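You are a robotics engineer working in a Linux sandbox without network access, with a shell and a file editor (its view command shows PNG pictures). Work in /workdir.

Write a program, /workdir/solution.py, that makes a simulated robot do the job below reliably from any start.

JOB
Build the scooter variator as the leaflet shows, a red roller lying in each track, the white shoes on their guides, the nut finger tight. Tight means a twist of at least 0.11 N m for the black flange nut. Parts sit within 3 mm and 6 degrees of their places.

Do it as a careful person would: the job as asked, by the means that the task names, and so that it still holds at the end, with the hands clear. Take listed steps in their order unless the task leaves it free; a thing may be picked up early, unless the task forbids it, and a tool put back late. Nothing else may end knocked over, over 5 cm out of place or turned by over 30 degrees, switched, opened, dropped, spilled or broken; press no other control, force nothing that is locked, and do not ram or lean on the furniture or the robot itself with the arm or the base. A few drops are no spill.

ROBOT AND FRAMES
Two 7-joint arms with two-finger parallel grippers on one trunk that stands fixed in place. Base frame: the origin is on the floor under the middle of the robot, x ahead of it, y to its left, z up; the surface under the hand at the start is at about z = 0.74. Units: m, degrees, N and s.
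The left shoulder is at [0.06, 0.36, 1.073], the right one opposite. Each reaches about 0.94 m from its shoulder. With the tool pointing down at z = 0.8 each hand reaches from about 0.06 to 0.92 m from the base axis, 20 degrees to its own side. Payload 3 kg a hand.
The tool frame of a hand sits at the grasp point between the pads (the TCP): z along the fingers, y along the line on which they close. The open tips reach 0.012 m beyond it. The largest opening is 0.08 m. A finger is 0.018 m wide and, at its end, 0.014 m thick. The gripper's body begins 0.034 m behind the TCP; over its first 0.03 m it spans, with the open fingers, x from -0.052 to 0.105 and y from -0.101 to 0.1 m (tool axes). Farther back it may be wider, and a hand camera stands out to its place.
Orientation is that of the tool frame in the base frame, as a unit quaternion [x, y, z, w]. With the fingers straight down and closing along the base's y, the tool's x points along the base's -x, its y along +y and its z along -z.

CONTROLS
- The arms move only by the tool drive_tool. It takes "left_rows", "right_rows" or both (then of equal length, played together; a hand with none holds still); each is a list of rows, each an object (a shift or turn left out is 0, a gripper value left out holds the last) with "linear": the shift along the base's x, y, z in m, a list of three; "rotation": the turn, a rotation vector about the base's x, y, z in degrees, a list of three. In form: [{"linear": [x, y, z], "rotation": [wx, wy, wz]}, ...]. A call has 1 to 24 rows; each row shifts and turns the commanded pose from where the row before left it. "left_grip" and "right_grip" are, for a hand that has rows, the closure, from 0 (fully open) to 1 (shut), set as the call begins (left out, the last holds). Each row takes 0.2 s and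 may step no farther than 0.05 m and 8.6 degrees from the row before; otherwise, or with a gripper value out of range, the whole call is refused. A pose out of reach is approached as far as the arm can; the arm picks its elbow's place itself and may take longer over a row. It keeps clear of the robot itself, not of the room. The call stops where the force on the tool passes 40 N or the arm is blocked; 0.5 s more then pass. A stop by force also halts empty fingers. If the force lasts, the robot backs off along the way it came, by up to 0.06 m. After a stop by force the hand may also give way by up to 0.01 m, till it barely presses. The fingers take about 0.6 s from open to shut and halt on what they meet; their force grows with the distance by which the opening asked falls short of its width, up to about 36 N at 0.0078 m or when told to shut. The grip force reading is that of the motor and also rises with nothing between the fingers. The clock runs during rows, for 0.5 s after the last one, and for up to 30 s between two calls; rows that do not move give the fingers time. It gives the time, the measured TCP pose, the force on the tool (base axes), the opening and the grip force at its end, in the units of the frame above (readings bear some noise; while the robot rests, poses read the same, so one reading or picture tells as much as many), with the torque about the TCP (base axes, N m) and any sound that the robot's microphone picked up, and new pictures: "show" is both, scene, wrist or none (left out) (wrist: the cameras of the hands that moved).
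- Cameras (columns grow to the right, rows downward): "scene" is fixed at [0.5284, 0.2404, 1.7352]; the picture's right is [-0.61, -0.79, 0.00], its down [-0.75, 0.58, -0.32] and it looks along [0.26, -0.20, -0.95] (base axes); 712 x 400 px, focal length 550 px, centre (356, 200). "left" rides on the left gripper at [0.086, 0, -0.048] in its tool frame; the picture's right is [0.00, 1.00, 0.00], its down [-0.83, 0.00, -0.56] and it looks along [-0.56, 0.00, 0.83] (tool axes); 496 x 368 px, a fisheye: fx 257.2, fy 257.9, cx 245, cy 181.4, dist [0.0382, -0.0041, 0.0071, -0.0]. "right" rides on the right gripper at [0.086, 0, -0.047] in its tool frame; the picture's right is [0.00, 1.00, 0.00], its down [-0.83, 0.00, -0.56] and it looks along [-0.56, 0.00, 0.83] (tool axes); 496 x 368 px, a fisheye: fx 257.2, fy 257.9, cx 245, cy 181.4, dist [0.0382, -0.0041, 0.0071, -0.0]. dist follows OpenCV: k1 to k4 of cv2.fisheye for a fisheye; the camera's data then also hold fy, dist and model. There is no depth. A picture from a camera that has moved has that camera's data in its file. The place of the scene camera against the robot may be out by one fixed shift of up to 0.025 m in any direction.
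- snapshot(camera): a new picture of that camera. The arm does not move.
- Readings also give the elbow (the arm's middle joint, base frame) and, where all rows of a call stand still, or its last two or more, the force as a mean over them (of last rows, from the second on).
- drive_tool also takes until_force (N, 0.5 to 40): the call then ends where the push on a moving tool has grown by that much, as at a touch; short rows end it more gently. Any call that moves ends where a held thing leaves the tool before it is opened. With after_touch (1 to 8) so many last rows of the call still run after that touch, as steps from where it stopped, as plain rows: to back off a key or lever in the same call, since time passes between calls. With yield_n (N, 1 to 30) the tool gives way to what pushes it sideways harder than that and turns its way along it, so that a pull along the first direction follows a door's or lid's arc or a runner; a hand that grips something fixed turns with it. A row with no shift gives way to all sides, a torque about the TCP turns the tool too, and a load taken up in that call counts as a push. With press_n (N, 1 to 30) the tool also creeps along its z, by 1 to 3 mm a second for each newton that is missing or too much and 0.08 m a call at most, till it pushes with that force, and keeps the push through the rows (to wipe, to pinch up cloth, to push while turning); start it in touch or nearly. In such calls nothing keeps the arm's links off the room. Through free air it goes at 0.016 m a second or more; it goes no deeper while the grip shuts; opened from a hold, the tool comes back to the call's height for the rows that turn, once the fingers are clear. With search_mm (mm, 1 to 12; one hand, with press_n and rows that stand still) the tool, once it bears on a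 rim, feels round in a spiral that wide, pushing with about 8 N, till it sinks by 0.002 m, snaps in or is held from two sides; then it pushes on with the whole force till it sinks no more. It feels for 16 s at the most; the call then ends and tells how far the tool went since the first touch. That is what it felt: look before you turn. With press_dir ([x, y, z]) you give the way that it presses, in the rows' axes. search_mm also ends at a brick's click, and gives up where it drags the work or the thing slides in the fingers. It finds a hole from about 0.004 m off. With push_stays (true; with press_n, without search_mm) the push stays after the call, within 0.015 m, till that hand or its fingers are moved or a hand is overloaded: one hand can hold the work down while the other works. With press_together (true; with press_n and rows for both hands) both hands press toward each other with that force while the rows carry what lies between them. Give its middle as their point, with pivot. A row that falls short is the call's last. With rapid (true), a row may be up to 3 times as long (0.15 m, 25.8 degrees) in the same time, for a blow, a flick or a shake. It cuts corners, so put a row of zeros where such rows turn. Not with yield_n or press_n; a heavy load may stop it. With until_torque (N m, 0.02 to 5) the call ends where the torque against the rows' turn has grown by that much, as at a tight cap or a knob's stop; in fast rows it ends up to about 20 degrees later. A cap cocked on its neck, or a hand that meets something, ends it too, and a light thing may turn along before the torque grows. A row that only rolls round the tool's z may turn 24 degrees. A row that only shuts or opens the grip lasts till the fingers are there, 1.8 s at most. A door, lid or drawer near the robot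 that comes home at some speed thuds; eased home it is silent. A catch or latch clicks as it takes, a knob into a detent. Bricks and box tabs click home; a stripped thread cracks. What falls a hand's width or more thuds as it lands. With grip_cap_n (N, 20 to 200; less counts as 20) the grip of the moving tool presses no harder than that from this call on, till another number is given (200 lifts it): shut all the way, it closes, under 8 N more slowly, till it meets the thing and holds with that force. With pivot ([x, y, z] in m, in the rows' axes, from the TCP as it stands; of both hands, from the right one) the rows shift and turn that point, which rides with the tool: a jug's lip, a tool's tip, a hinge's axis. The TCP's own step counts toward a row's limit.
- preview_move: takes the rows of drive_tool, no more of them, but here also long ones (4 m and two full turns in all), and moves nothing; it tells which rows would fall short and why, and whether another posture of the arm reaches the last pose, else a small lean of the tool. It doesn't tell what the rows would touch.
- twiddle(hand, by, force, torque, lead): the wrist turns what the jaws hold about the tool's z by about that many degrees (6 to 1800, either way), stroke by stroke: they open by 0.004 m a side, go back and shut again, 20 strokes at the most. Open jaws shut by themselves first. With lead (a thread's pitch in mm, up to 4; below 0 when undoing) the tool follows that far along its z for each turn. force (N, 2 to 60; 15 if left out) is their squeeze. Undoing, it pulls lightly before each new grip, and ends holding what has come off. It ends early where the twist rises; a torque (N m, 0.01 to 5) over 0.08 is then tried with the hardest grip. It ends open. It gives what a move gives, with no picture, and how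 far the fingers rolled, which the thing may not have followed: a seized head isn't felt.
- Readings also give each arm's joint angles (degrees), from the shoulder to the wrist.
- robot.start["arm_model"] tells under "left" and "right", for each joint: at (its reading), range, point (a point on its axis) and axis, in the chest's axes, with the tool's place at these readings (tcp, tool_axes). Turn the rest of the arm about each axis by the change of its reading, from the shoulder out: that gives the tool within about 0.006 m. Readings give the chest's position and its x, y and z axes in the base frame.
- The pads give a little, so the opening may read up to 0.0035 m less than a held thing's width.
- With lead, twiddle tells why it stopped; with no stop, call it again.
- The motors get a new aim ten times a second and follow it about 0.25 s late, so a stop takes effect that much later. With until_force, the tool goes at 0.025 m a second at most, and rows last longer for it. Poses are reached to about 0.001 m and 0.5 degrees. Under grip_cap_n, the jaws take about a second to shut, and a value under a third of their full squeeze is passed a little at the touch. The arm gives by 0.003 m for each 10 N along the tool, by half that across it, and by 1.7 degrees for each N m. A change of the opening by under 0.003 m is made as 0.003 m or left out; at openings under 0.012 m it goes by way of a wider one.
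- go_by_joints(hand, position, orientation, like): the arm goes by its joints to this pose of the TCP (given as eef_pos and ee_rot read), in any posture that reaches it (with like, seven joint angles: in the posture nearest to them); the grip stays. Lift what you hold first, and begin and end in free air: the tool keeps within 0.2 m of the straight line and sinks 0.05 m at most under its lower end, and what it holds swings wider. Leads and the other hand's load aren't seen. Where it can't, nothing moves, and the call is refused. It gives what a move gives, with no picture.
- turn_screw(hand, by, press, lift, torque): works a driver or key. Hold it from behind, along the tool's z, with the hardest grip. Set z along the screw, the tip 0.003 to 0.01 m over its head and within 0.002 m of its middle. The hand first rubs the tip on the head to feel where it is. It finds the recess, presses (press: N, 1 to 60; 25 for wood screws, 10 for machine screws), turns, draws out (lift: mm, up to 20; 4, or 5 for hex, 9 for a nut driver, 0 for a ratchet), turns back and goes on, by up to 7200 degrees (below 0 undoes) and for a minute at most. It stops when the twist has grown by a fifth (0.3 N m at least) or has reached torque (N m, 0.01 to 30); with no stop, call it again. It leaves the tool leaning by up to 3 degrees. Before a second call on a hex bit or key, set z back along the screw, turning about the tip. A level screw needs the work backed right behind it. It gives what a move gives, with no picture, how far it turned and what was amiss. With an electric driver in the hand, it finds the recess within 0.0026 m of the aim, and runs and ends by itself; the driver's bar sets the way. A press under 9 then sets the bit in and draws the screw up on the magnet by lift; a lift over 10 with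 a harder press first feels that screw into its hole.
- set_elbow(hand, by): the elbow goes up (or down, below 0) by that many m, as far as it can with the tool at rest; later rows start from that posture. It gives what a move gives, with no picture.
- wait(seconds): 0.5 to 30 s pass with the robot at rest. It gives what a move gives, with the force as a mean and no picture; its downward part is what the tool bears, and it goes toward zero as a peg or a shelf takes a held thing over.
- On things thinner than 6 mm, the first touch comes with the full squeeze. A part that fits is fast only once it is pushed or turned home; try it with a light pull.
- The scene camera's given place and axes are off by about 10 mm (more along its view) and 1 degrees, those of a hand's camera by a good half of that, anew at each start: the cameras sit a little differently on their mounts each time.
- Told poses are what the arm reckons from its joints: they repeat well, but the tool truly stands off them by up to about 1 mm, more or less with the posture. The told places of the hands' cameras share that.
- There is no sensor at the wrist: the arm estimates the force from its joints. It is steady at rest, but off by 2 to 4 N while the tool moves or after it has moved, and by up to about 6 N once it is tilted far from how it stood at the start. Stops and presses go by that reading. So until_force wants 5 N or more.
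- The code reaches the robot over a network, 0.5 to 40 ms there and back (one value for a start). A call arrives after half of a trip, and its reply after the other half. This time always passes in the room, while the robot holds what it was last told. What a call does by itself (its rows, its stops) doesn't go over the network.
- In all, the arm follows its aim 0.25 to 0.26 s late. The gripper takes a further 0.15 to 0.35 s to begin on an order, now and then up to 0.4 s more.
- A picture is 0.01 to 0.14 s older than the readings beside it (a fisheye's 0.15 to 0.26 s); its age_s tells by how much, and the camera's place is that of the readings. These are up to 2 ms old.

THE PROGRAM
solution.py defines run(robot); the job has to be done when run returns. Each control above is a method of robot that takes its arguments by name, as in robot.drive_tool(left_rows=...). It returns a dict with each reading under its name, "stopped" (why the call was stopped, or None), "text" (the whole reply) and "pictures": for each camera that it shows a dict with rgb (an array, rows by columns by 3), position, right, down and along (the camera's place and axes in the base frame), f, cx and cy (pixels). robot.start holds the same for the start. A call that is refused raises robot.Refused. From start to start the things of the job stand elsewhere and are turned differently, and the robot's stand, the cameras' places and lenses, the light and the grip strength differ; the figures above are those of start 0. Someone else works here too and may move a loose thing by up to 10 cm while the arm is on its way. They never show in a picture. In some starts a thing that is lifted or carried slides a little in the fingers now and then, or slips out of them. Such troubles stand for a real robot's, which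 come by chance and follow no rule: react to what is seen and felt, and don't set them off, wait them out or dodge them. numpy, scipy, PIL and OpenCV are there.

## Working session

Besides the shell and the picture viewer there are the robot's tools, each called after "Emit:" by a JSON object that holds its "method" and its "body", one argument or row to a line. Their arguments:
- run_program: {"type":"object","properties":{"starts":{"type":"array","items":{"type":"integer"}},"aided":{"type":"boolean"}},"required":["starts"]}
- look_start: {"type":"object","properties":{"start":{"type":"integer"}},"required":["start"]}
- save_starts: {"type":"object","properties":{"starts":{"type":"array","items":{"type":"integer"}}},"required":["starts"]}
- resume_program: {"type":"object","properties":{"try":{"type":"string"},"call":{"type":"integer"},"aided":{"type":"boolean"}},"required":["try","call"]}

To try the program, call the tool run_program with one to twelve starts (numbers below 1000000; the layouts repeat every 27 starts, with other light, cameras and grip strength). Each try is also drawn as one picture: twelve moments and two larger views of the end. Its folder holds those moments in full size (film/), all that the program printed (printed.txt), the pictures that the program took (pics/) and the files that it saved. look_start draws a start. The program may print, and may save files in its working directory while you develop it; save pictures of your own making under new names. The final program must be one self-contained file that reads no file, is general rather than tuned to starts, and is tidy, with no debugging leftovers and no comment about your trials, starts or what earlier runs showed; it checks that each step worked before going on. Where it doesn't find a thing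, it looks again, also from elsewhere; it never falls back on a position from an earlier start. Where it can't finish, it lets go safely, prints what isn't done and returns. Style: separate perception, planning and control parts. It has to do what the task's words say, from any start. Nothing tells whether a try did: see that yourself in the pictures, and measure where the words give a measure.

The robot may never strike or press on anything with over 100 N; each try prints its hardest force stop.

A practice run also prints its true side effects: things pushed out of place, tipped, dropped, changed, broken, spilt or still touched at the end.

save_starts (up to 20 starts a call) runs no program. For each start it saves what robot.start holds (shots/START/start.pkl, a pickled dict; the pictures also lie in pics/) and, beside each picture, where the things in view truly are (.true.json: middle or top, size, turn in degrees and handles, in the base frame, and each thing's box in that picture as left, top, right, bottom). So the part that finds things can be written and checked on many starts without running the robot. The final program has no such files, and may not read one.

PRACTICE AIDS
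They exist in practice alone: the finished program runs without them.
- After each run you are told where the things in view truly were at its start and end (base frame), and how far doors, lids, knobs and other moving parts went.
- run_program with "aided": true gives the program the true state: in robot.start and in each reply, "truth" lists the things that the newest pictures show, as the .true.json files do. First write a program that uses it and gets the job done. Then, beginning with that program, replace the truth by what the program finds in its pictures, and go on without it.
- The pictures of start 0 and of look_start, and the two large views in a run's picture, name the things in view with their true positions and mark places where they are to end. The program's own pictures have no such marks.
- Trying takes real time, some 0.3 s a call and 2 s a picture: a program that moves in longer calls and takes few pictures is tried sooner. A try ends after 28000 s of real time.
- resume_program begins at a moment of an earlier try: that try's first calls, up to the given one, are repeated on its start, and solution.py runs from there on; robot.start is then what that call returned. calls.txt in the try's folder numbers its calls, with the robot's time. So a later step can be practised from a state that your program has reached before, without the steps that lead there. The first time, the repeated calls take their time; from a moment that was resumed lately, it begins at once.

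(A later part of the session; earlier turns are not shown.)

```bash
cd /workdir; cat src/z_debug.py; cat lg.py; cat dev.py; cat show.py; ls runs runs/020* | head -80
```

```text
# ---------------- practice wrapper (not part of the final program) ----------------
import pickle as _pk, os as _os, time as _time, traceback as _tb, sys as _sys
np.set_printoptions(precision=2, suppress=True, linewidth=200)
_LOG = open('log.txt', 'w'); _N = [0, 0]
def _log(*a): print(*a, file=_LOG, flush=True)
def _f(v): return ' '.join('%.1f' % a for a in np.ravel(v))
def _rel(a, b):
    return _f(a[:3, 3] - b[:3, 3]) + ' / ' + _f(turn_vector(a[:3, :3] @ b[:3, :3].T))
class _Robot:
    def __init__(s, robot): s._r = robot; s.start = robot.start; s.Refused = robot.Refused
    def __getattr__(s, name):
        def call(**k):
            r = getattr(s._r, name)(**k); _N[0] += 1
            side = k.get('hand') or ('left' if 'left_rows' in k else 'right')
            opts = {a: b for a, b in k.items() if not a.endswith('rows') and a not in ('hand', 'press_dir')}
            if side + '_eef_pos' in r:
                _log('  #%d' % _N[0], side[0], name if name != 'drive_tool' else len(k[side + '_rows']), *['%s=%s' % (a[-9:], round(b, 2) if isinstance(b, float) else b) for a, b in opts.items()],
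                     '|', _f(np.array(r[side + '_eef_pos']) * 1e3), 'F', _f(r[side + '_force']), 'w%.1f' % (r[side + '_gripper_width'] * 1e3), (r['stopped'] or '')[:90],
                     *[l for l in r['text'].split('\n') if l.split(':')[0] not in r and 'joints allow' not in l and l[:90] != (r['stopped'] or '')[:90] and not l.startswith('picture')][:3])
            s.last = r
            return r
        return call
def _wrap(owner, name, before=None, after=None):
    old = getattr(owner, name) if not isinstance(owner, dict) else owner[name]
    def new(*a, **k):
        if before: before(*a, **k)
        r = old(*a, **k)
        if after: after(r, *a, **k)
        return r
    if isinstance(owner, dict): owner[name] = new
    else: setattr(owner, name, new)
_KN = {k.name: k for k in KINDS}
def _parts(job): return [(p.kind.name, p.pose, p.rest, p.score) for p in job.bench.parts]
_TN = {'pulley sleeve': SLEEVE, 'ramp plate': PLATE, 'red roller weight': ROLLER, 'white guide shoe': SHOE, 'black flange nut': NUT}
def _truth(hand, kind, near):
    ts = [t for t in (hand.reply.get('truth') or []) if _TN.get(t['name']) is kind]
    if not ts: return ''
    t = min(ts, key=lambda t: np.linalg.norm(np.array(t['centre']) * 1e3 - near))
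    return 'true ' + _f(np.array(t['centre']) * 1e3 - near) + ' yaw %d' % t['yaw']
def _seats(job): return [(s.kind.name, s.yaw) for s in job.bench.seated] if job.bench else []
def _save_shot(shot, hand):
    _N[1] = _N[0]; job = _JOB[0]
    _pk.dump(dict(pic=hand.reply['pictures'][hand.side], hand=shot.hand, opening=shot.opening, mount=hand.mount, wood=hand.wood, truth=hand.reply.get('truth'),
                  kind=hand.grasp and hand.grasp.kind.name, held=hand.held, fixture=job.bench and job.bench.fixture, base=job.bench and job.bench.base, parts=job.bench and _parts(job),
                  seated=_seats(job)), open('s%03d.pkl' % _N[0], 'wb'))
def _checkpoint(job, seat, tag='fit'):
    _log('===', tag, seat.kind.name, seat.yaw, 'call', _N[0], 'clock', job.robot.__dict__.get('last', {}).get('clock'))
    _pk.dump(dict(hands=[(h.told_mount, h.mount, h.wood) for h in (job.fitter, job.helper)], fixture=job.bench.fixture, base=job.bench.base, seen=job.bench.seen, wood=job.bench.wood,
                  parts=_parts(job), seated=_seats(job), n=_N[0], busy=job.busy.side, tag=tag), open('cp%03d.pkl' % _N[0], 'wb'))
def _known(job): _log('known:', *['%s%s(%s)%.2f' % (p.kind.name[:3], p.rest or '', ','.join('%.0f' % v for v in p.middle), p.score) for p in job.bench.parts])
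_wrap(Hand, 'look', after=_save_shot)
_wrap(Job, 'fit', before=_checkpoint)
_wrap(Job, 'recover', before=lambda job, seat: _checkpoint(job, seat, 'recover'), after=lambda r, job, *a: _known(job))
_wrap(Job, 'survey', after=lambda r, job: _known(job))
_wrap(Job, 'pick', before=lambda job, hand, part, g: _log('pick', hand.side, part.kind.name, part.rest, _f(part.middle), 'w%d yaw %.0f tilt %d cant %d skew %d off %d stretch %.0f' % (g.width, hand.reach.yaw(g.pose), g.tilt, g.cant, g.skew, g.offset, hand.reach.stretch(g.pose))))
_wrap(Job, 'put_down', before=lambda job, hand, f, p: _log('put', hand.side, p.kind.name, p.rest, _f(p.middle)))
_wrap(Job, 'fixture_in', after=lambda r, job, shot: _log(' fixture', _rel(r @ pose((0, 0, 50)), job.bench.fixture @ pose((0, 0, 50))), '%.2f' % (shot.match(job.bench.shape, r)[0] or 0)))
_wrap(Job, 'check', after=lambda r, job, seat, shots: _log(' check', seat.kind.name, seat.yaw, len(shots), r[1], '%.2f' % r[0].score, _rel(r[0].pose, job.bench.fixture @ seat.pose), _truth(job.busy, seat.kind, r[0].middle)))
_wrap(globals(), 'in_hand', after=lambda r, shot, kind, e: _log(' in hand', _rel(r[0] @ pose(kind.middle), e @ pose(kind.middle)), '%.2f' % r[1], _truth(_JOB[0].busy, kind, apply(shot.hand @ r[0], kind.middle))))
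_wrap(globals(), 'identify', after=lambda p, shots, *a: len(shots) > 1 and _log(' seen', *((p.kind.name, p.rest, _f(p.middle), '%.2f' % p.score, _truth(_JOB[0].busy, p.kind, p.middle)) if p else ('nothing',))))
_print = print
def print(*a, **k):
    if not k: _log('!!!', *a); a = ('#%d' % _N[0],) + a
    _print(*a, **k)
_JOB = [None]
def run(robot):
    robot = _Robot(robot); cfg = eval(open('/workdir/cfg.txt').read())
    cp = None
    if robot.start.get('clock', 0) > 0.5:
        cp = _pk.load(open('/workdir/' + cfg['cp'], 'rb')); _N[0] = cp['n']
        robot.start = dict(robot.start); robot.start['pictures'] = {s: robot._r.snapshot(camera=s)['pictures'][s] for s in ('left', 'right')}; _N[0] += 2
    job = _JOB[0] = Job(robot)
    if cp:
        for h, v in zip((job.fitter, job.helper), cp['hands']): h.told_mount, h.mount, h.wood = v
        job.bench = Bench(cp['fixture'], cp['base']); job.bench.seen, job.bench.wood = cp['seen'], cp['wood']
        job.bench.parts = [Part(_KN[n], *r) for n, *r in cp['parts']]
        job.planner = Planner(job.bench, job.fitter.reach, job.helper.reach)
        job.bench.seated = [s for seats in STEPS for s in seats if (s.kind.name, s.yaw) in cp['seated']]
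        job.busy = job.fitter if cp['busy'] == 'left' else job.helper
    if 'attempts' in cfg: Job.ATTEMPTS = cfg['attempts']
    if 'hook' in cfg:
        exec(open('/workdir/' + cfg['hook']).read(), globals())
        try: hook(job)
        except SystemExit: return
    t0 = _time.time()
    try:
        if cp and cp['tag'] == 'recover': job.recover([s for seats in STEPS for s in seats if s not in job.bench.seated][0])
        job.run()
    except Exception: _log(_tb.format_exc()); _print(_tb.format_exc()[-200:])
    _log('end; real time %.0f' % (_time.time() - t0))
import sys,glob,re
f=glob.glob(f'/workdir/runs/{sys.argv[1]}*/log.txt')[0] if '_' not in sys.argv[1] else f'/workdir/runs/{sys.argv[1]}/log.txt'
a,b=(int(sys.argv[2]),int(sys.argv[3])) if len(sys.argv)>3 else (None,None)
n=0
for l in open(f):
    m=re.match(r'  #(\d+)',l)
    if m: n=int(m.group(1))
    if a is None:
        if not m or 'stopped' in l or 'twiddle' in l: print((l.rstrip() if m else '%d '%n+l.rstrip())[:200])
    elif a<=n<=b: print(l.rstrip()[:900])
import glob,pickle,json,time
exec(''.join(open(f).read() for f in sorted(glob.glob('/workdir/src/[a-g]_*.py'))))
np.set_printoptions(precision=2,suppress=True,linewidth=170)
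def load(f,mount=None):
    d=pickle.load(open(f,'rb')); s=Shot(d['pic'],pose(d['p']*1000,d['R']),d['w']*1000,mount); s.truth=d.get('truth'); s.name=f; return s
def overlay(shot,items,size=400,pad=10,g=0.7):
    tr=[shot.trace(sh,invert(shot.camera)@fr)[1] for sh,fr in items]; uv=np.vstack(tr)
    if not len(uv): return np.zeros((size,size,3),np.uint8)
    c=(uv.min(0)+uv.max(0))/2; half=(uv.max(0)-uv.min(0)).max()/2+pad; k=size/2/half
    M=np.array([[-k,0,size/2+k*c[0]],[0,-k,size/2+k*c[1]]])
    im=cv2.warpAffine(np.ascontiguousarray(shot.rgb[:,:,::-1]),M,(size,size),flags=cv2.INTER_CUBIC); im=(255*(im/255.)**g).astype(np.uint8)
    for t,col in zip(tr,itertools.cycle([(0,255,0),(255,0,255),(0,255,255),(255,255,0)])):
        for p in t: cv2.circle(im,tuple(int(round(a)) for a in M@[*p,1]),1,col,-1)
    return im
def sheet(ims,cols,f='/workdir/tmp/a.png'):
    ims=list(ims)
    while len(ims)%cols: ims.append(ims[0]*0)
    cv2.imwrite(f,np.vstack([np.hstack(ims[i:i+cols]) for i in range(0,len(ims),cols)]))
KN={k.name:k for k in KINDS}; FIX=fixture_shape(0)
def shot(run,n):
    f=glob.glob(f'/workdir/runs/{run:03d}_*/s{n:03d}.pkl')[0] if isinstance(run,int) else f'/workdir/runs/{run}/s{n:03d}.pkl'
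    d=pickle.load(open(f,'rb')); s=Shot(d['pic'],d['hand'],d['opening'],d['mount'],d['wood']); s.d=d; s.fixture=d['fixture']; s.kind=KN.get(d['kind']); s.held=d['held']
    s.seated=[Seat(KN[a],y) for a,y in d['seated']]
    if s.fixture is not None: s.blockers+=[(FIX,s.fixture)]+[(t.kind.shape,s.fixture@t.pose) for t in s.seated]
    if s.kind: s.blockers.append((s.kind.shape,s.hand@s.held))
    return s
def rel(a,b): return ' '.join('%.2f'%v for v in a[:3,3]-b[:3,3])+' / '+' '.join('%.2f'%v for v in turn_vector(a[:3,:3]@b[:3,:3].T))
def bench_of(f):
    cp=pickle.load(open('/workdir/runs/'+f,'rb')); b=Bench(cp['fixture'],cp.get('base',cp['fixture'])); b.seen,b.wood=cp['seen'],cp['wood']
    b.parts=[Part(KN[n],*r) for n,*r in cp['parts']]
    ch=np.array([0,0,1073.]); return b,Planner(b,Reach('left',ch),Reach('right',ch))
def hmap(b,without=None,f='/workdir/tmp/a.png'):
    h=b.heights(without); im=np.zeros(h.shape+(3,),np.uint8); im[b.seen]=(60,60,60); im[b.wood]=(60,110,150)
    im[h>0]=np.c_[np.clip(100+2*h[h>0],0,255),np.clip(h[h>0],0,255),0*h[h>0]]
    cv2.imwrite(f,cv2.resize(im[::-1,::-1],None,fx=3,fy=3,interpolation=cv2.INTER_NEAREST))
import sys
from dev import *
run=sys.argv[1]; scale=float(sys.argv[2]); cols=int(sys.argv[3]); ims=[]
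for n in sys.argv[4:]:
    im=shot(run,int(n)).rgb[::-1,::-1,::-1]
    if scale>1: im=im[20:260,110:390]
    im=cv2.resize(np.ascontiguousarray(im),None,fx=scale,fy=scale,interpolation=cv2.INTER_CUBIC if scale>1 else cv2.INTER_AREA)
    cv2.putText(im,n,(5,im.shape[0]-8),0,0.6,(0,255,255),2); ims.append(im)
sheet(ims,cols)
runs:
002_start1
003_start0
004_start0
005_start0
006_start1
006_start10
006_start12
006_start2
006_start4
006_start6
007_start0
008_start0
009_start0
010_start0
011_start0
012_start0
013_start0
014_start0
015_start0
016_start1
016_start2
017_start0
018_start0
019_start0
020_start1
020_start3
020_start4
020_start5

runs/020_start1:
calls.txt
cp034.pkl
cp071.pkl
cp090.pkl
cp110.pkl
cp128.pkl
cp147.pkl
cp167.pkl
cp187.pkl
cp230.pkl
cp249.pkl
cp284.pkl
cp321.pkl
film
film.png
log.txt
pics
printed.txt
s003.pkl
s005.pkl
s007.pkl
s009.pkl
s013.pkl
s015.pkl
s017.pkl
s019.pkl
s021.pkl
s023.pkl
s025.pkl
s030.pkl
s032.pkl
s034.pkl
s036.pkl
s038.pkl
s050.pkl
s052.pkl
s058.pkl
s060.pkl
s068.pkl
s071.pkl
s073.pkl
s075.pkl
s081.pkl
s083.pkl
s090.pkl
s092.pkl
s094.pkl
s100.pkl
s102.pkl
```

```bash
cd /workdir; for s in 1 3 4 5; do echo == $s; grep -n -A40 "fit nut" runs/020_start$s/log.txt | grep -E "twiddle|check|!!!" | cut -c1-420 | head -12; done
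```

```text
== 1
481-  #350 l twiddle by=1800 force=20 torque=0.3 lead=1.25 | 785.9 60.0 830.6 F 2.7 0.8 0.7 w26.6 
482-  #351 l twiddle by=1800 force=20 torque=0.3 lead=1.25 | 785.6 60.5 828.1 F 1.6 -1.5 1.7 w27.5 
483-  #352 l twiddle by=1800 force=20 torque=0.3 lead=1.25 | 785.6 60.5 826.9 F 0.6 -1.3 1.0 w27.4 the twist at the wrist rose to the torque asked for
== 3
== 4
== 5
498-  #360 l twiddle by=1800 force=20 torque=0.3 lead=1.25 | 785.7 59.7 830.1 F -0.3 -0.2 0.8 w26.8 
499-  #361 l twiddle by=1800 force=20 torque=0.3 lead=1.25 | 785.5 59.4 828.6 F 1.1 -1.4 0.5 w26.8 
500-  #362 l twiddle by=1800 force=20 torque=0.3 lead=1.25 | 785.9 59.2 828.4 F 0.6 -0.1 0.7 w27.4 the twist at the wrist rose to the torque asked for
```

```bash
cd /workdir; python lg.py 020_start4 | cut -c1-150 | head -150
```

```text
34 known: rol(859,280,750)0.72 rol(854,331,758)0.69 rol(754,331,750)0.74 rol(756,381,758)0.74 rol(857,383,750)0.69 rol(756,281,758)0.76 sle(617,36,762
34 === fit sleeve 0 call 34 clock 80.3
34 pick left sleeve 0 616.7 36.0 761.8 w24 yaw -150 tilt 0 cant 0 skew 0 off 0 stretch 562
41  seen sleeve 0 616.7 35.3 761.7 0.64 true -0.7 -1.3 -0.7 yaw -83
47  in hand -0.8 -0.0 -0.0 / 0.0 -0.2 0.0 0.65 true 0.8 0.6 -0.9 yaw 67
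47  fixture 0.0 -0.3 -0.3 / 0.1 0.0 0.0 0.81
49  in hand 0.0 -0.0 0.0 / 0.0 -0.1 0.0 0.59 true 0.4 0.3 -1.0 yaw 68
49  fixture 0.2 -0.5 -0.4 / 0.1 0.0 0.1 0.82
  #51 l 15 til_force=7 | 784.5 59.8 845.7 F 1.2 0.5 -0.8 w23.4 stopped in row 6 (left hand): the force on the tool changed by as much as was asked; th
  #52 l 2 press_n=10 search_mm=2 | 783.7 60.1 798.4 F 1.0 0.6 1.1 w23.4 stopped in row 2 (left hand): it sank and bears again, or is held from two sid
56  fixture 0.2 -0.5 -0.2 / 0.1 -0.0 -0.0 0.78
56  check sleeve 0 1 True 0.66 -0.6 -0.0 -0.5 / 0.0 -0.3 -0.0 true 0.3 -0.5 -0.3 yaw 68
58  fixture -0.2 0.2 -0.0 / 0.0 0.0 -0.0 0.80
58  check sleeve 0 1 True 0.92 0.4 0.2 0.0 / -0.1 0.2 0.0 true -0.7 -0.8 -0.9 yaw 68
58 === fit roller 30 call 58 clock 131.0
58 pick left roller 0 755.8 281.3 757.8 w14 yaw -92 tilt 0 cant 0 skew 0 off 4 stretch 621
62  seen roller 0 755.0 281.2 757.8 0.82 true -0.0 -1.2 -0.8 yaw -90
70  fixture -0.0 0.1 0.0 / 0.1 0.0 0.0 0.74
72  fixture -0.1 0.1 0.0 / 0.0 0.0 0.0 0.73
79  fixture -0.1 -0.0 -0.0 / 0.1 0.0 0.0 0.74
79  check roller 30 1 True 0.70 0.1 0.3 -0.0 / 0.0 0.0 -0.6 true 0.1 -0.9 -0.8 yaw -150
79 === fit roller 90 call 79 clock 162.5
79 pick left roller 0 754.8 330.7 757.8 w14 yaw -89 tilt 0 cant 0 skew 0 off 4 stretch 616
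83  seen roller 0 754.8 331.2 757.8 0.80 true 0.2 -1.2 -0.8 yaw -90
89  fixture -0.2 -0.2 -0.4 / -0.0 0.0 0.0 0.77
91  fixture -0.1 -0.4 -0.4 / -0.0 0.0 0.1 0.74
97  fixture -0.3 -0.6 -0.4 / 0.0 0.0 0.0 0.76
97  check roller 90 1 True 0.52 0.0 0.1 -0.0 / -0.0 0.0 0.1 true -0.3 -0.7 -0.8 yaw -90
99  fixture -0.3 0.2 -0.1 / 0.0 0.0 -0.0 0.81
99  check roller 90 2 True 0.59 0.1 -0.1 -0.3 / -0.0 0.1 -0.2 true -0.3 -0.5 -0.5 yaw -90
99 === fit roller 150 call 99 clock 196.1
99 pick left roller 0 755.6 380.7 757.8 w14 yaw -89 tilt 0 cant 0 skew 0 off 4 stretch 616
103  seen roller 0 754.8 381.5 757.8 0.80 true 0.2 -1.5 -0.8 yaw -90
109  fixture 0.1 -0.5 -0.3 / 0.1 -0.1 0.1 0.79
111  fixture 0.1 -0.5 -0.4 / 0.0 -0.1 0.0 0.79
117  fixture -0.1 -0.3 -0.4 / 0.1 -0.0 -0.0 0.75
117  check roller 150 1 True 0.72 0.0 0.1 -0.1 / 0.1 -0.0 -0.5 true 0.2 -0.6 -0.8 yaw -30
117 === fit roller 210 call 117 clock 224.7
117 pick left roller 0 854.6 381.2 757.8 w14 yaw -85 tilt 0 cant -9 skew 0 off 4 stretch 684
121  seen roller 0 854.1 381.1 757.8 0.68 true 0.9 -1.1 -0.8 yaw -90
128  fixture 0.4 -0.5 -0.1 / 0.1 -0.0 0.1 0.77
130  fixture 0.5 -0.4 -0.1 / 0.1 -0.0 0.1 0.79
137  fixture 0.5 -0.5 0.0 / 0.1 -0.0 0.0 0.76
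137  check roller 210 1 True 0.77 0.1 -0.1 -0.1 / 0.1 0.0 -0.8 true 0.1 -0.4 -0.7 yaw 30
137 === fit roller 270 call 137 clock 254.7
137 pick left roller 0 854.4 331.2 757.8 w14 yaw -93 tilt 0 cant -9 skew 0 off -4 stretch 684
141  seen roller 0 854.6 331.3 757.8 0.75 true 0.4 -1.3 -0.8 yaw -90
147  fixture -0.1 -0.6 -0.3 / 0.0 0.1 0.0 0.77
149  fixture -0.1 -0.3 -0.1 / 0.0 0.1 0.0 0.74
155  fixture -0.5 -0.4 -0.2 / 0.0 0.1 -0.0 0.79
155  check roller 270 1 False 0.00 -0.1 0.0 -0.0 / 0.0 -0.0 0.4 true -0.2 -0.6 -0.8 yaw -90
157  fixture -0.4 0.3 -0.0 / 0.0 0.0 0.0 0.81
157  check roller 270 2 True 0.57 0.2 0.0 -0.0 / -0.0 0.0 0.5 true -0.5 -0.6 -0.8 yaw -90
157 === fit roller 330 call 157 clock 290.4
157 pick left roller 0 863.4 275.3 749.8 w18 yaw 6 tilt -10 cant 0 skew 0 off 0 stretch 697
161  seen roller 0 856.4 279.9 757.8 0.82 true -0.4 0.1 -0.8 yaw -90
  #163 l 6 til_force=8 | 855.1 280.2 765.8 F 2.0 0.3 1.6 w30.4 stopped in row 6 (left hand): the force on the tool changed by as much as was asked; th
163 !!! Setback: the fingers met something at the roller.
163 === recover roller 330 call 163 clock 306.1
167 known: sho(741,-61,751)0.56 ram(870,-149,744)0.64 sho(657,-117,751)0.61 nut(764,-309,747)0.77 sho1(959,-50,749)0.66 rol(856,280,758)0.82
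167 pick left roller 0 856.4 279.9 757.8 w14 yaw -87 tilt 0 cant -9 skew 0 off 4 stretch 690
171  seen roller 0 855.8 281.2 757.8 0.72 true 0.2 -1.2 -0.8 yaw -90
178  fixture 0.2 0.0 0.2 / 0.0 -0.0 0.0 0.78
180  fixture 0.3 -0.1 0.2 / 0.0 0.0 0.0 0.80
186  fixture 0.3 0.0 0.4 / 0.0 0.1 0.0 0.78
186  check roller 330 1 True 0.75 0.0 -0.4 -0.1 / -0.1 0.1 -1.1 true -0.9 -0.2 -0.7 yaw 150
188  fixture 0.2 0.2 0.1 / 0.0 0.1 -0.0 0.81
188  check roller 30 1 True 0.47 -0.4 0.2 -0.1 / -0.1 -0.1 -0.0 true -0.3 0.2 -0.7 yaw -150
188  check roller 90 1 True 0.50 0.3 -0.3 -0.0 / -0.0 0.1 0.3 true 0.4 -0.3 -0.8 yaw -90
188  check roller 150 1 True 0.62 0.2 0.1 -0.0 / -0.0 0.0 0.1 true 0.1 -0.6 -0.8 yaw -30
188  check roller 210 1 True 0.60 0.1 -0.1 0.0 / -0.0 -0.0 0.2 true -0.9 -0.4 -0.8 yaw 30
188  check roller 270 1 True 0.59 0.3 0.1 0.0 / -0.0 0.0 -0.4 true -0.7 -0.6 -0.8 yaw -90
188  check roller 330 1 True 0.60 -0.5 -0.3 -0.0 / 0.1 -0.0 0.7 true -0.4 -0.3 -0.8 yaw 150
188 === fit ramp plate 0 call 188 clock 350.2
188 pick right ramp plate 0 869.9 -149.2 743.8 w24 yaw 16 tilt -20 cant 0 skew 0 off 0 stretch 698
194  seen ramp plate 0 868.4 -152.0 743.6 0.64 true 0.6 -0.0 3.4 yaw -75
198 put right ramp plate 0 625.3 -19.4 743.8
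  #200 r 10 til_force=6 | 623.9 -20.1 760.3 F -3.9 -1.6 1.8 w23.4 stopped in row 10 (right hand): the force on the tool changed by as much as was aske
202 pick left ramp plate 0 625.3 -19.4 743.8 w24 yaw -90 tilt 0 cant 0 skew 0 off 0 stretch 603
207  seen ramp plate 0 626.6 -18.9 743.6 0.70 true -0.6 -1.1 3.4 yaw -60
213  in hand 0.2 0.1 0.0 / -0.1 0.4 0.6 0.55 true 0.6 0.4 3.7 yaw 29
213  fixture 0.1 -0.6 -0.2 / 0.1 -0.0 0.1 0.84
215  in hand -1.4 0.0 0.9 / -0.1 -0.3 -0.0 0.63 true -1.2 0.3 4.6 yaw 30
215  fixture 0.2 -0.4 -0.2 / 0.1 -0.0 0.1 0.83
218  in hand 0.1 0.0 -0.0 / 0.0 0.0 0.1 0.72 true -0.8 0.2 5.3 yaw 30
218  fixture 0.3 -0.7 0.2 / 0.1 -0.1 0.1 0.76
  #220 l 5 til_force=7 | 785.4 60.0 821.7 F 1.2 -0.5 -1.7 w23.7 stopped in row 4 (left hand): the force on the tool changed by as much as was asked; t
  #221 l 2 press_n=10 search_mm=2 | 784.8 60.3 812.6 F 2.1 0.0 0.1 w23.7 stopped in row 2 (left hand): it sank and bears again, or is held from two si
225  fixture 0.4 -0.6 -0.3 / 0.1 -0.0 -0.0 0.69
225  check ramp plate 0 1 True 0.72 -0.3 0.2 -0.5 / 0.2 0.3 0.0 true 0.0 -0.8 3.7 yaw 30
227  fixture -0.1 0.3 0.0 / 0.0 -0.0 -0.1 0.75
227  check ramp plate 0 1 True 0.83 0.0 0.2 -0.8 / -0.1 -0.0 0.0 true -0.3 -0.8 4.0 yaw 30
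227 === fit shoe 0 call 227 clock 430.3
227 pick left shoe 0 657.2 -117.2 750.8 w18 yaw -154 tilt 12 cant 0 skew 0 off 0 stretch 669
231  seen shoe 0 656.4 -117.0 750.8 0.77 true -0.4 -1.0 -1.8 yaw 26
237  in hand -0.3 -0.1 0.0 / 0.0 0.1 0.0 0.84 true -1.1 -0.7 -1.7 yaw 0
237  fixture -0.1 0.2 0.1 / 0.0 0.0 0.0 0.70
239  in hand -0.0 0.0 0.0 / -0.0 0.0 0.1 0.76 true -0.9 -1.1 -1.6 yaw 0
239  fixture 0.0 0.1 0.1 / 0.0 0.0 -0.1 0.68
  #241 l 6 til_force=7 | 825.7 60.5 814.7 F 1.2 1.4 1.9 w17.4 stopped in row 6 (left hand): the force on the tool changed by as much as was asked; the
245  fixture -0.1 0.2 0.3 / 0.0 -0.0 -0.1 0.60
245  check shoe 0 1 True 0.75 0.8 0.5 -0.4 / 0.0 0.2 0.3 true -1.3 -1.2 -1.7 yaw 0
245 === fit shoe 120 call 245 clock 458.2
245 pick right shoe 0 739.3 -61.5 750.8 w16 yaw 91 tilt 0 cant 0 skew 0 off 0 stretch 663
251  seen shoe 0 741.3 -63.6 750.8 0.81 true -1.3 0.6 -1.8 yaw 2
255 put right shoe 0 689.3 -67.4 750.8
  #257 r 9 til_force=6 | 689.7 -66.6 756.3 F -1.6 -0.3 0.7 w15.3 stopped in row 9 (right hand): the force on the tool changed by as much as was asked;
259 pick left shoe 0 689.3 -67.4 750.8 w18 yaw -180 tilt 0 cant 0 skew 0 off 0 stretch 681
265  seen shoe 0 689.8 -65.9 750.8 0.79 true -0.8 -1.1 -1.8 yaw -1
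271  in hand 0.1 -0.1 0.0 / 0.0 0.2 -0.1 0.89 true 0.8 -1.1 -2.5 yaw 120
271  fixture -0.1 -0.2 -0.0 / 0.0 0.0 0.0 0.73
273  in hand -0.1 -0.0 -0.0 / 0.0 0.1 0.0 0.86 true 0.5 -0.9 -1.4 yaw 120
273  fixture -0.0 -0.5 0.1 / 0.0 0.0 -0.0 0.70
  #275 l 6 til_force=7 | 765.5 94.6 810.8 F 2.7 -2.5 3.3 w17.4 stopped in row 6 (left hand): the force on the tool changed by as much as was asked; th
279  fixture -0.3 -0.2 0.0 / -0.0 0.0 0.1 0.67
279  check shoe 120 1 True 0.81 0.2 0.3 0.0 / 0.1 -0.0 -0.9 true 0.7 -1.5 -2.1 yaw 119
279 === fit shoe 240 call 279 clock 524.3
279 !!! Setback: the shoe is out of reach.
279 === recover shoe 240 call 279 clock 524.3
283 known: nut(764,-309,747)0.77 nut(622,-274,747)0.45
299 pick right shoe 0 626.1 -274.7 750.8 w18 yaw 9 tilt 0 cant 0 skew 0 off 0 stretch 497
303  seen shoe 0 624.9 -273.2 750.7 0.88 true 0.1 -0.8 -1.7 yaw 10
307 put right shoe 0 609.3 -179.4 750.8
  #309 r 9 til_force=6 | 609.0 -179.8 756.5 F -1.1 -1.0 1.3 w17.7 stopped in row 9 (right hand): the force on the tool changed by as much as was asked
311 pick left shoe 0 609.3 -179.4 750.8 w18 yaw -180 tilt 0 cant 0 skew 0 off 0 stretch 690
317  seen shoe 0 610.0 -179.8 750.8 0.84 true -1.0 -1.2 -1.8 yaw -1
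324  in hand -0.0 -0.2 0.0 / 0.0 0.1 -0.1 0.82 true -0.1 0.5 -1.9 yaw -120
324  fixture 0.3 -0.1 0.1 / 0.0 0.1 -0.0 0.73
326  in hand -0.0 0.0 0.0 / 0.0 0.1 -0.1 0.84 true -0.0 1.3 -1.8 yaw -120
326  fixture 0.4 -0.1 0.2 / 0.0 0.1 -0.0 0.69
  #329 l 6 til_force=7 | 765.8 25.8 818.1 F 0.0 -1.1 1.3 w17.4 stopped in row 6 (left hand): the force on the tool changed by as much as was asked; th
  #330 l 2 press_n=10 search_mm=2 | 764.7 26.1 817.8 F 4.7 -1.5 -1.0 w17.4 stopped in row 2 (left hand): it sank and bears again, or is held from two 
  #331 l 3 til_force=7 | 765.2 26.1 818.0 F 3.1 -1.0 0.6 w17.4 stopped in row 3 (left hand): the force on the tool changed by as much as was asked; th
  #332 l 2 press_n=10 search_mm=2 | 764.5 23.9 810.8 F 1.4 0.9 2.6 w17.4 stopped in row 2 (left hand): it sank and bears again, or is held from two si
336  fixture 0.4 -0.3 0.1 / 0.0 0.1 -0.1 0.66
336  check shoe 240 1 True 0.82 -0.3 -0.3 -0.1 / 0.2 -0.1 -0.1 true -0.0 0.6 -2.0 yaw -120
338  fixture 0.1 0.0 -0.0 / 0.0 0.0 -0.0 0.86
338  check shoe 0 1 True 0.82 -0.2 -0.4 0.0 / -0.1 -0.1 -0.5 true -0.2 -0.2 -2.1 yaw 0
338  check shoe 120 1 True 0.83 0.6 -0.3 -0.1 / 0.2 0.1 -0.3 true -0.8 0.1 -2.0 yaw 120
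338  check shoe 240 1 True 0.77 0.2 0.4 -0.2 / -0.2 0.1 0.3 true -0.5 -0.2 -1.9 yaw -120
338 === fit nut 0 call 338 clock 656.8
338 pick right nut 0 764.2 -309.4 746.8 w17 yaw 24 tilt 0 cant 0 skew 0 off 0 stretch 628
343  seen nut 0 761.3 -312.5 746.7 0.79 true 0.7 0.5 -0.7 yaw -68
347 put right nut 0 625.3 -163.4 746.8
  #349 r 9 til_force=6 | 625.8 -163.2 756.8 F -0.7 -0.1 1.2 w16.4 stopped in row 9 (right hand): the force on the tool changed by as much as was asked
351 pick left nut 0 625.3 -163.4 746.8 w17 yaw -210 tilt 0 cant 0 skew 0 off 0 stretch 691
357  seen nut 0 627.4 -163.1 746.8 0.74 true -0.4 -0.9 -0.8 yaw -60
365  in hand 0.8 -0.1 0.0 / 0.0 0.1 -0.0 0.80 true 0.5 0.6 -0.4 yaw 150
365  fixture 0.4 -0.6 -0.3 / 0.1 -0.0 0.0 0.77
367  in hand 0.1 0.0 0.0 / 0.0 0.2 0.0 0.77 true 0.4 0.4 -0.5 yaw 150
```

```bash
cd /workdir; for s in 1 3 4 5; do echo == $s; grep -E "twiddle|check nut" runs/020_start$s/log.txt | cut -c1-260 | head -9; done; cat hook3.py | head -40
```

```text
== 1
  #350 l twiddle by=1800 force=20 torque=0.3 lead=1.25 | 785.9 60.0 830.6 F 2.7 0.8 0.7 w26.6 
  #351 l twiddle by=1800 force=20 torque=0.3 lead=1.25 | 785.6 60.5 828.1 F 1.6 -1.5 1.7 w27.5 
  #352 l twiddle by=1800 force=20 torque=0.3 lead=1.25 | 785.6 60.5 826.9 F 0.6 -1.3 1.0 w27.4 the twist at the wrist rose to the torque asked for
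  #353 l twiddle by=1800 force=20 torque=0.3 lead=1.25 | 784.9 60.9 829.5 F 1.6 -0.6 1.4 w27.0 the twist at the wrist rose to the torque asked for
 check nut 0 1 True 0.49 0.0 -0.3 -0.1 / 0.1 -0.1 -0.0 true -0.3 -0.9 -1.6 yaw -61
 check nut 0 2 True 0.56 -0.2 -0.1 -0.4 / 0.0 -0.2 -0.0 true 0.0 -1.1 -1.3 yaw -61
 check nut 0 1 True 0.65 -0.2 -0.0 0.0 / 0.1 -0.1 -0.1 true -0.0 -1.2 -1.7 yaw -61
== 3
  #324 l twiddle by=1800 force=20 torque=0.3 lead=1.25 | 785.2 59.9 829.7 F 2.3 -1.4 -0.5 w26.8 
  #325 l twiddle by=1800 force=20 torque=0.3 lead=1.25 | 785.4 60.3 827.6 F 0.8 -0.7 0.6 w27.6 
  #326 l twiddle by=1800 force=20 torque=0.3 lead=1.25 | 785.4 60.1 827.5 F -0.1 0.0 1.0 w27.2 the twist at the wrist rose to the torque asked for
  #327 l twiddle by=1800 force=20 torque=0.3 lead=1.25 | 785.4 60.6 827.5 F 1.2 -0.6 0.7 w27.2 the twist at the wrist rose to the torque asked for
 check nut 0 1 True 0.54 -0.2 0.2 -0.2 / -0.0 0.1 -0.2 true -1.1 -0.4 -0.2 yaw 63
 check nut 0 2 True 0.61 -0.1 0.2 -0.2 / -0.0 -0.0 -0.1 true -1.1 -0.4 -0.2 yaw 63
 check nut 0 1 True 0.69 -0.0 0.2 0.0 / 0.1 -0.1 0.1 true -1.2 -0.4 -0.4 yaw 63
== 4
  #371 l twiddle by=1800 force=20 torque=0.3 lead=1.25 | 785.3 59.8 828.7 F 1.2 0.9 -1.5 w26.5 
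  #372 l twiddle by=1800 force=20 torque=0.3 lead=1.25 | 785.2 60.2 825.5 F 0.2 -0.8 1.6 w26.5 
  #373 l twiddle by=1800 force=20 torque=0.3 lead=1.25 | 785.2 60.9 824.8 F 1.3 -1.5 -1.0 w27.3 the twist at the wrist rose to the torque asked for
  #374 l twiddle by=1800 force=20 torque=0.3 lead=1.25 | 785.4 60.1 824.9 F 1.3 -1.6 -0.7 w27.3 it turns too hard, or the strokes slip, at about 0.26 N m
 check nut 0 1 True 0.57 0.2 -0.2 -0.2 / -0.0 0.1 -0.4 true -0.5 -0.4 -0.6 yaw 118
 check nut 0 1 True 0.68 0.2 -0.1 -0.1 / 0.0 -0.0 -0.0 true -0.5 -0.5 -0.7 yaw 118
== 5
  #360 l twiddle by=1800 force=20 torque=0.3 lead=1.25 | 785.7 59.7 830.1 F -0.3 -0.2 0.8 w26.8 
  #361 l twiddle by=1800 force=20 torque=0.3 lead=1.25 | 785.5 59.4 828.6 F 1.1 -1.4 0.5 w26.8 
  #362 l twiddle by=1800 force=20 torque=0.3 lead=1.25 | 785.9 59.2 828.4 F 0.6 -0.1 0.7 w27.4 the twist at the wrist rose to the torque asked for
  #363 l twiddle by=1800 force=20 torque=0.3 lead=1.25 | 786.1 59.4 829.5 F 0.2 0.6 1.0 w27.4 
  #364 l twiddle by=1800 force=20 torque=0.3 lead=1.25 | 784.3 60.0 830.3 F 0.4 -2.3 -1.4 w29.1 
  #365 l twiddle by=1800 force=20 torque=0.3 lead=1.25 | 784.9 58.9 830.8 F 0.9 -0.7 -0.1 w28.9 
  #366 l twiddle by=1800 force=20 torque=0.3 lead=1.25 | 785.6 59.2 831.4 F 0.9 1.4 -0.7 w28.7 
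def hook(job):
    out = []
    _log(job.robot.start['arm_model']['left'])
    for h, other, places in ((job.fitter, job.helper, ((620, 350), (640, 170), (640, -50), (720, -90), (800, 220))), (job.helper, job.fitter, ((640, -40), (680, -250), (820, -150)))):
        job.park(other)
        for p in places:
            base = bearing(np.array([*p, 0]) - h.reach.shoulder)
            h.move(tool((*p, 900), base + h.reach.mid_roll))
            for tilt, toward in itertools.product((52, -34, -20), range(0, 360, 30)):
                f = tool((*p, 758), base + toward + (180 if tilt > 0 else 0), abs(tilt), base + toward)
                rows = h.rows([shifted(f, 60 * UP), f], 60)
                way = [h.pose] + h.reach.way(h.pose, shifted(f, 60 * UP), 30, 16) + [f]
                rows = [{"linear": ((b[:3, 3] - a[:3, 3]) / 1000).tolist(), "rotation": turn_vector(b[:3, :3] @ a[:3, :3].T).tolist()} for a, b in zip(way, way[1:])]
                try: r = job.robot._r.preview_move(**{h.side + '_rows': rows}); t = r['text']
                except job.robot.Refused as e: t = 'REFUSED ' + str(e)
                out.append((h.side, p, tilt, toward, h.reach.stretch(f), wrap(h.reach.split(f)[1] - base - h.reach.mid_roll), t))
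    _pk.dump(out, open('prev.pkl', 'wb'))
    raise SystemExit
```

```bash
cd /workdir; for s in 1 3 4 5; do echo == $s; python lg.py 020_start$s | grep -E "in hand|=== fit (sleeve|ramp|shoe|nut)|search_mm" | cut -c1-100 | sed -e 's/stopped in.*//' -e 's/ call.*//' -e 's/ l 2 press_n=10//' -e 's/ yaw.*//'; done | paste - - | column -t -s$'\t' | cut -c1-190
```

```text
bash: column: command not found
```

```bash
cd /workdir; for s in 1 3 4 5; do echo == $s; python lg.py 020_start$s | grep -E "in hand|=== fit (sleeve|ramp|shoe|nut)|search_mm" | cut -c1-100 | sed -e 's/|.*//' -e 's/ call.*//' -e 's/ l 2 press_n=10//' -e 's/ yaw.*//' -e 's/in hand//'; done
```

```text
== 1
34 === fit sleeve 0
58   -0.1 0.3 0.0 / -0.2 -0.0 0.0 0.73 true 0.1 -0.7 -1.7
60   -3.1 0.1 2.5 / -0.1 3.9 0.0 0.64 true -2.9 -2.0 0.4
  #64 search_mm=2 
187 === fit ramp plate 0
215   -0.3 0.1 0.1 / -0.0 0.3 0.2 0.73 true -0.2 -1.2 3.5
217   -0.0 0.0 0.1 / 0.0 0.0 0.1 0.69 true -0.7 -1.2 3.0
221   -0.1 -0.0 0.1 / 0.0 -0.0 -0.0 0.75 true -0.8 -1.2 3.6
230 === fit shoe 0
240   1.0 -0.0 0.0 / -0.0 -0.1 0.0 0.80 true 0.2 -0.6 -3.7
242   0.1 0.0 0.0 / -0.0 0.0 0.0 0.81 true 0.6 -1.7 -3.2
  #245 search_mm=2 
249 === fit shoe 120
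275   0.2 0.1 0.0 / -0.1 0.1 0.2 0.91 true 0.5 -0.0 -2.6
277   0.0 0.0 0.0 / -0.1 0.1 0.1 0.90 true -0.0 -0.1 -2.4
284 === fit shoe 240
310   0.4 0.0 0.0 / -0.1 -0.0 0.2 0.92 true -0.1 -1.8 -2.7
312   0.0 -0.0 0.0 / -0.0 -0.0 0.1 0.91 true -0.6 -1.0 -3.2
321 === fit nut 0
345   -0.3 0.1 0.0 / -0.0 0.2 0.0 0.91 true -0.2 -1.2 -0.8
347   -0.0 0.0 0.0 / -0.0 0.1 0.0 0.84 true -0.2 -0.7 -1.4
== 3
34 === fit sleeve 0
48   0.3 0.1 0.0 / -0.1 0.1 0.0 0.60 true 2.3 -0.8 0.2
50   -3.4 -0.1 1.2 / 0.1 1.8 0.0 0.78 true -1.1 0.0 1.0
178 === fit ramp plate 0
204   -1.0 0.1 0.1 / -0.0 0.2 -0.2 0.67 true 0.3 -0.2 4.5
206   -0.1 -0.0 0.1 / -0.0 0.1 -0.1 0.66 true 0.0 -0.0 4.4
209   -0.1 0.0 0.1 / -0.0 -0.1 -0.1 0.74 true -0.7 0.1 5.2
217 === fit shoe 0
227   -2.0 -0.1 -0.2 / 0.0 0.5 -0.1 0.81 true -1.1 -0.9 -0.4
229   -0.0 -0.0 -0.0 / 0.0 -0.0 -0.1 0.82 true -1.4 -1.2 -0.9
  #233 search_mm=2 
237 === fit shoe 120
247   -2.0 -0.1 0.0 / -0.1 0.4 -0.1 0.85 true 0.0 -1.0 -1.4
249   -0.0 -0.0 -0.0 / -0.0 -0.0 -0.1 0.91 true -0.4 -1.4 -1.0
255 === fit shoe 240
281   -1.9 -0.0 -0.1 / 0.0 0.1 -0.0 0.89 true -0.9 0.8 -1.1
283   -0.2 0.0 -0.0 / 0.0 -0.0 -0.1 0.88 true -1.1 0.4 -0.9
291 === fit nut 0
319   0.1 0.0 0.0 / 0.0 0.0 -0.0 0.61 true 2.2 0.0 0.2
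321   -3.9 -0.0 1.0 / -0.0 -0.4 0.0 0.86 true -1.6 -0.0 1.6
== 4
34 === fit sleeve 0
47   -0.8 -0.0 -0.0 / 0.0 -0.2 0.0 0.65 true 0.8 0.6 -0.9
49   0.0 -0.0 0.0 / 0.0 -0.1 0.0 0.59 true 0.4 0.3 -1.0
  #52 search_mm=2 
188 === fit ramp plate 0
213   0.2 0.1 0.0 / -0.1 0.4 0.6 0.55 true 0.6 0.4 3.7
215   -1.4 0.0 0.9 / -0.1 -0.3 -0.0 0.63 true -1.2 0.3 4.6
218   0.1 0.0 -0.0 / 0.0 0.0 0.1 0.72 true -0.8 0.2 5.3
  #221 search_mm=2 
227 === fit shoe 0
237   -0.3 -0.1 0.0 / 0.0 0.1 0.0 0.84 true -1.1 -0.7 -1.7
239   -0.0 0.0 0.0 / -0.0 0.0 0.1 0.76 true -0.9 -1.1 -1.6
245 === fit shoe 120
271   0.1 -0.1 0.0 / 0.0 0.2 -0.1 0.89 true 0.8 -1.1 -2.5
273   -0.1 -0.0 -0.0 / 0.0 0.1 0.0 0.86 true 0.5 -0.9 -1.4
279 === fit shoe 240
324   -0.0 -0.2 0.0 / 0.0 0.1 -0.1 0.82 true -0.1 0.5 -1.9
326   -0.0 0.0 0.0 / 0.0 0.1 -0.1 0.84 true -0.0 1.3 -1.8
  #330 search_mm=2 
  #332 search_mm=2 
338 === fit nut 0
365   0.8 -0.1 0.0 / 0.0 0.1 -0.0 0.80 true 0.5 0.6 -0.4
367   0.1 0.0 0.0 / 0.0 0.2 0.0 0.77 true 0.4 0.4 -0.5
== 5
34 === fit sleeve 0
46   -0.2 -0.1 -0.0 / 0.1 0.1 -0.1 0.73 true -0.5 -0.0 -1.7
48   -0.0 -0.1 -0.0 / 0.1 0.0 -0.0 0.71 true -0.2 0.5 -1.4
195 === fit ramp plate 0
224   -0.6 -0.0 0.1 / 0.0 0.2 0.2 0.75 true -0.6 -0.2 3.1
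226   -0.1 -0.1 0.1 / 0.0 -0.0 0.0 0.71 true -0.5 0.7 3.2
229   -0.1 -0.0 0.1 / 0.0 -0.0 -0.1 0.79 true -0.7 0.5 3.1
238 === fit shoe 0
248   -1.6 -0.1 -0.0 / 0.0 0.1 -0.1 0.85 true -1.9 0.4 -2.1
250   -0.1 -0.0 -0.0 / -0.0 -0.0 -0.0 0.85 true -2.0 0.5 -2.3
257 === fit shoe 120
283   -0.3 -0.0 -0.0 / -0.1 0.1 0.1 0.86 true -1.0 -0.5 -2.3
285   -0.0 -0.0 0.0 / -0.0 0.1 0.1 0.85 true -0.8 0.1 -2.9
  #289 search_mm=2 
293 === fit shoe 240
320   -0.6 -0.1 -0.0 / 0.1 0.1 -0.3 0.88 true -0.1 1.4 -2.7
322   -0.0 -0.0 -0.0 / 0.0 -0.0 -0.1 0.90 true -0.7 1.8 -2.6
  #325 search_mm=2 
331 === fit nut 0
355   0.3 -0.1 0.0 / -0.0 -0.0 -0.0 0.85 true -0.3 0.6 -1.3
357   -0.0 -0.0 0.0 / -0.0 0.0 0.0 0.84 true -0.5 0.3 -1.3
```

```bash
cd /workdir; cat t18.py; cat t19.py | head -30; cat t11.py | head -30
```

```text
# features of every hypothesis that identify() weighs, true or false
from dev import *
import sys,os
from multiprocessing import Pool
NAME={'pulley sleeve':SLEEVE,'ramp plate':PLATE,'red roller weight':ROLLER,'white guide shoe':SHOE,'black flange nut':NUT}
def feats(s,p):
    masks,whole=tints(s),silhouette(s,p.points); cov=covered(s); inner=whole&~cov
    ring=silhouette(s,p.points,6)&~silhouette(s,p.points,2)&~cov; around=silhouette(s,p.points,12)&masks['wood']&~inner
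    if inner.sum()<20 or not around.any() or not ring.any(): return None
    light=s.image/np.median(s.image[around],0); L=light[inner]
    return [p.score,Bench._sharpness(s,p.middle),masks[p.kind.tint][inner].mean(),masks['wood'][inner].mean(),masks['wood'][ring].mean(),masks['grey'][ring].mean(),*np.percentile(L[:,0],[15,50,85]),*np.percentile(L[:,2],[15,50,70,90])]
def job(a):
    run,n=a; s=shot(run,n); out=[]
    if s.fixture is None or s.kind or not s.d['truth']: return out
    lv=s.fixture[2,3]; masks=tints(s)
    cnt,lab,st,cen=cv2.connectedComponentsWithStats((masks['grey']&~covered(s)).astype(np.uint8))
    for k in range(1,cnt):
        pl=s.on_plane(cen[k],(lv+10)*UP); sh=Bench._sharpness(s,pl); area=st[k,4]/sh**2
        if st[k,4]<15 or sh<0.6 or not 0.3<area/144<10 or not(560<pl[0]<1000 and -440<pl[1]<470) or pl[2]>s.camera[2,3]: continue
        for kind in (SLEEVE,SHOE,NUT):
            for rest in range(len(kind.rests)):
                span=int(sh*(20 if kind is SLEEVE and rest else 11))+2
                tr=scan(s,kind.shape,guesses(s,kind,rest,cen[k],lv),span,kind.middle)[:2]
                if not tr: continue
                p=max((settle([s],Part(kind,f,rest)) for _,f in tr),key=lambda p:p.score)
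                if p.score<0.4: continue
                f=feats(s,p)
                if f is None: continue
                near=[t for t in s.d['truth'] if t['name'] in NAME and gap(np.array(t['centre'])*1e3,p.middle)<22]
                t=min(near,key=lambda t:gap(np.array(t['centre'])*1e3,p.middle)) if near else None
                what='none' if t is None else NAME[t['name']].name+('' if gap(np.array(t['centre'])*1e3,p.middle)<5 else '~')+('L' if t['name']=='pulley sleeve' and t['centre'][2]<0.756 else '')
                out.append((run,n,k,kind.name,rest,what,p.middle,f))
    return out
if __name__=='__main__':
    A=[]
    for run in sys.argv[1:]:
        ns=sorted(int(f[-7:-4]) for f in glob.glob(f'runs/{run}/s*.pkl')); A+=[(run,n) for i,n in enumerate(ns) if 9<=i<14 or i%4==0]
    R=sum(Pool(2).map(job,A,1),[]); pickle.dump(R,open('tmp/feats.pkl','wb')); print(len(A),len(R))
from dev import *
R=pickle.load(open('tmp/feats.pkl','rb')); ims=[]
def crop(r,txt):
    s=shot(r[0],r[1]); c=s.pixels(r[6]); h=int(26*r[7][1])+4
    im=cv2.getRectSubPix(np.ascontiguousarray(s.rgb[:,:,::-1]),(2*h,2*h),tuple(c)); im=cv2.resize(im[::-1,::-1],(150,150),interpolation=cv2.INTER_CUBIC)
    cv2.putText(im,txt,(2,145),0,0.4,(0,255,255),1); cv2.putText(im,'%s %d'%(r[0][-1],r[1]),(2,12),0,0.4,(0,255,255),1); return im
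sel=lambda k,rest,w:[r for r in R if r[3]==k and min(r[4],1)==rest and r[5]==w]
for r in sorted(sel('shoe',0,'shoe'),key=lambda r:r[7][11])[:10]: ims.append(crop(r,'s%.2f t%.2f B%.1f'%(r[7][0],r[7][2],r[7][11])))
for r in sorted(sel('shoe',0,'shoe'),key=lambda r:r[7][0])[:10]: ims.append(crop(r,'s%.2f t%.2f B%.1f'%(r[7][0],r[7][2],r[7][11])))
for r in sorted(sel('nut',0,'nut'),key=lambda r:-r[7][7])[:5]+sorted(sel('nut',0,'nut'),key=lambda r:r[7][2])[:5]: ims.append(crop(r,'s%.2f t%.2f R%.1f'%(r[7][0],r[7][2],r[7][7])))
seen=set(); L=[]
for r in sorted([r for r in R if r[5]=='none' and r[7][2]>0.3],key=lambda r:-r[7][0]):
    if r[:3] not in seen: seen.add(r[:3]); L.append(r)
for r in L[:20]: ims.append(crop(r,'%s%d s%.2f t%.2f w%.2f'%(r[3][:2],r[4],r[7][0],r[7][2],r[7][4])))
sheet(ims,10)
from dev import *
NAME={'pulley sleeve':SLEEVE,'ramp plate':PLATE,'red roller weight':ROLLER,'white guide shoe':SHOE,'black flange nut':NUT}
L,R=Reach('left',np.array([0,0,1073.])),Reach('right',np.array([0,0,1073.]))
def world(st):
    B=Bench(pose((785,60,740)),pose((785,60,740))); B.wood=(B.cells[...,0]>570)&(B.cells[...,0]<(925 if st==4 else 980))&(B.cells[...,1]<470); B.wood|=(B.cells[...,0]>570)&(B.cells[...,0]<1000)&(B.cells[...,1]<-40); B.seen[:]=True
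    T={}
    for f in glob.glob(f'shots/{st}/**/*.true.json',recursive=True):
        j=json.load(open(f)); j=j if isinstance(j,list) else j.get('things',j)
        for t in j:
            if t['name'] in NAME: T[tuple(t['centre'])]=t
    for c,t in T.items():
        k=NAME[t['name']]; yaw=t['yaw']+{PLATE:90,NUT:30}.get(k,0)
        B.parts.append(Part(k,pose((c[0]*1e3,c[1]*1e3,748 if k is ROLLER else 740),spin(yaw))@k.rests[0][0]))
    return B
def say(f): return '%s%d/%d(%d,%d)'%(f[0].side[0],f[1].tilt,f[0].stretch(f[1].pose),*f[3].middle[:2])
if __name__=='__main__':
  for st in range(14):
    B=world(st); P=Planner(B,L,R); out=[]; t0=time.time()
    for seat in [Seat(SLEEVE)]+[Seat(ROLLER,y) for y in TRACKS]+[Seat(PLATE)]+[Seat(SHOE,y) for y in GUIDES]+[Seat(NUT)]:
        ps=B.of_kind(seat.kind)
        if not ps: out.append('missing'); continue
        (c,g),p=min(((P.fitting(p,seat),p) for p in ps),key=lambda a:a[0][0])
        if g: out.append('%s:%.1f'%(seat.kind.name[:2],c))
        else:
            f=P.ferrying(p,seat)
            out.append('%s>%s'%(seat.kind.name[:2],'NONE(%d,%d)'%tuple(p.middle[:2]) if not f else say(f)))
        B.parts.remove(p); B.seated.append(seat)
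    print(st,'%.0fs'%(time.time()-t0),' '.join(out))
```

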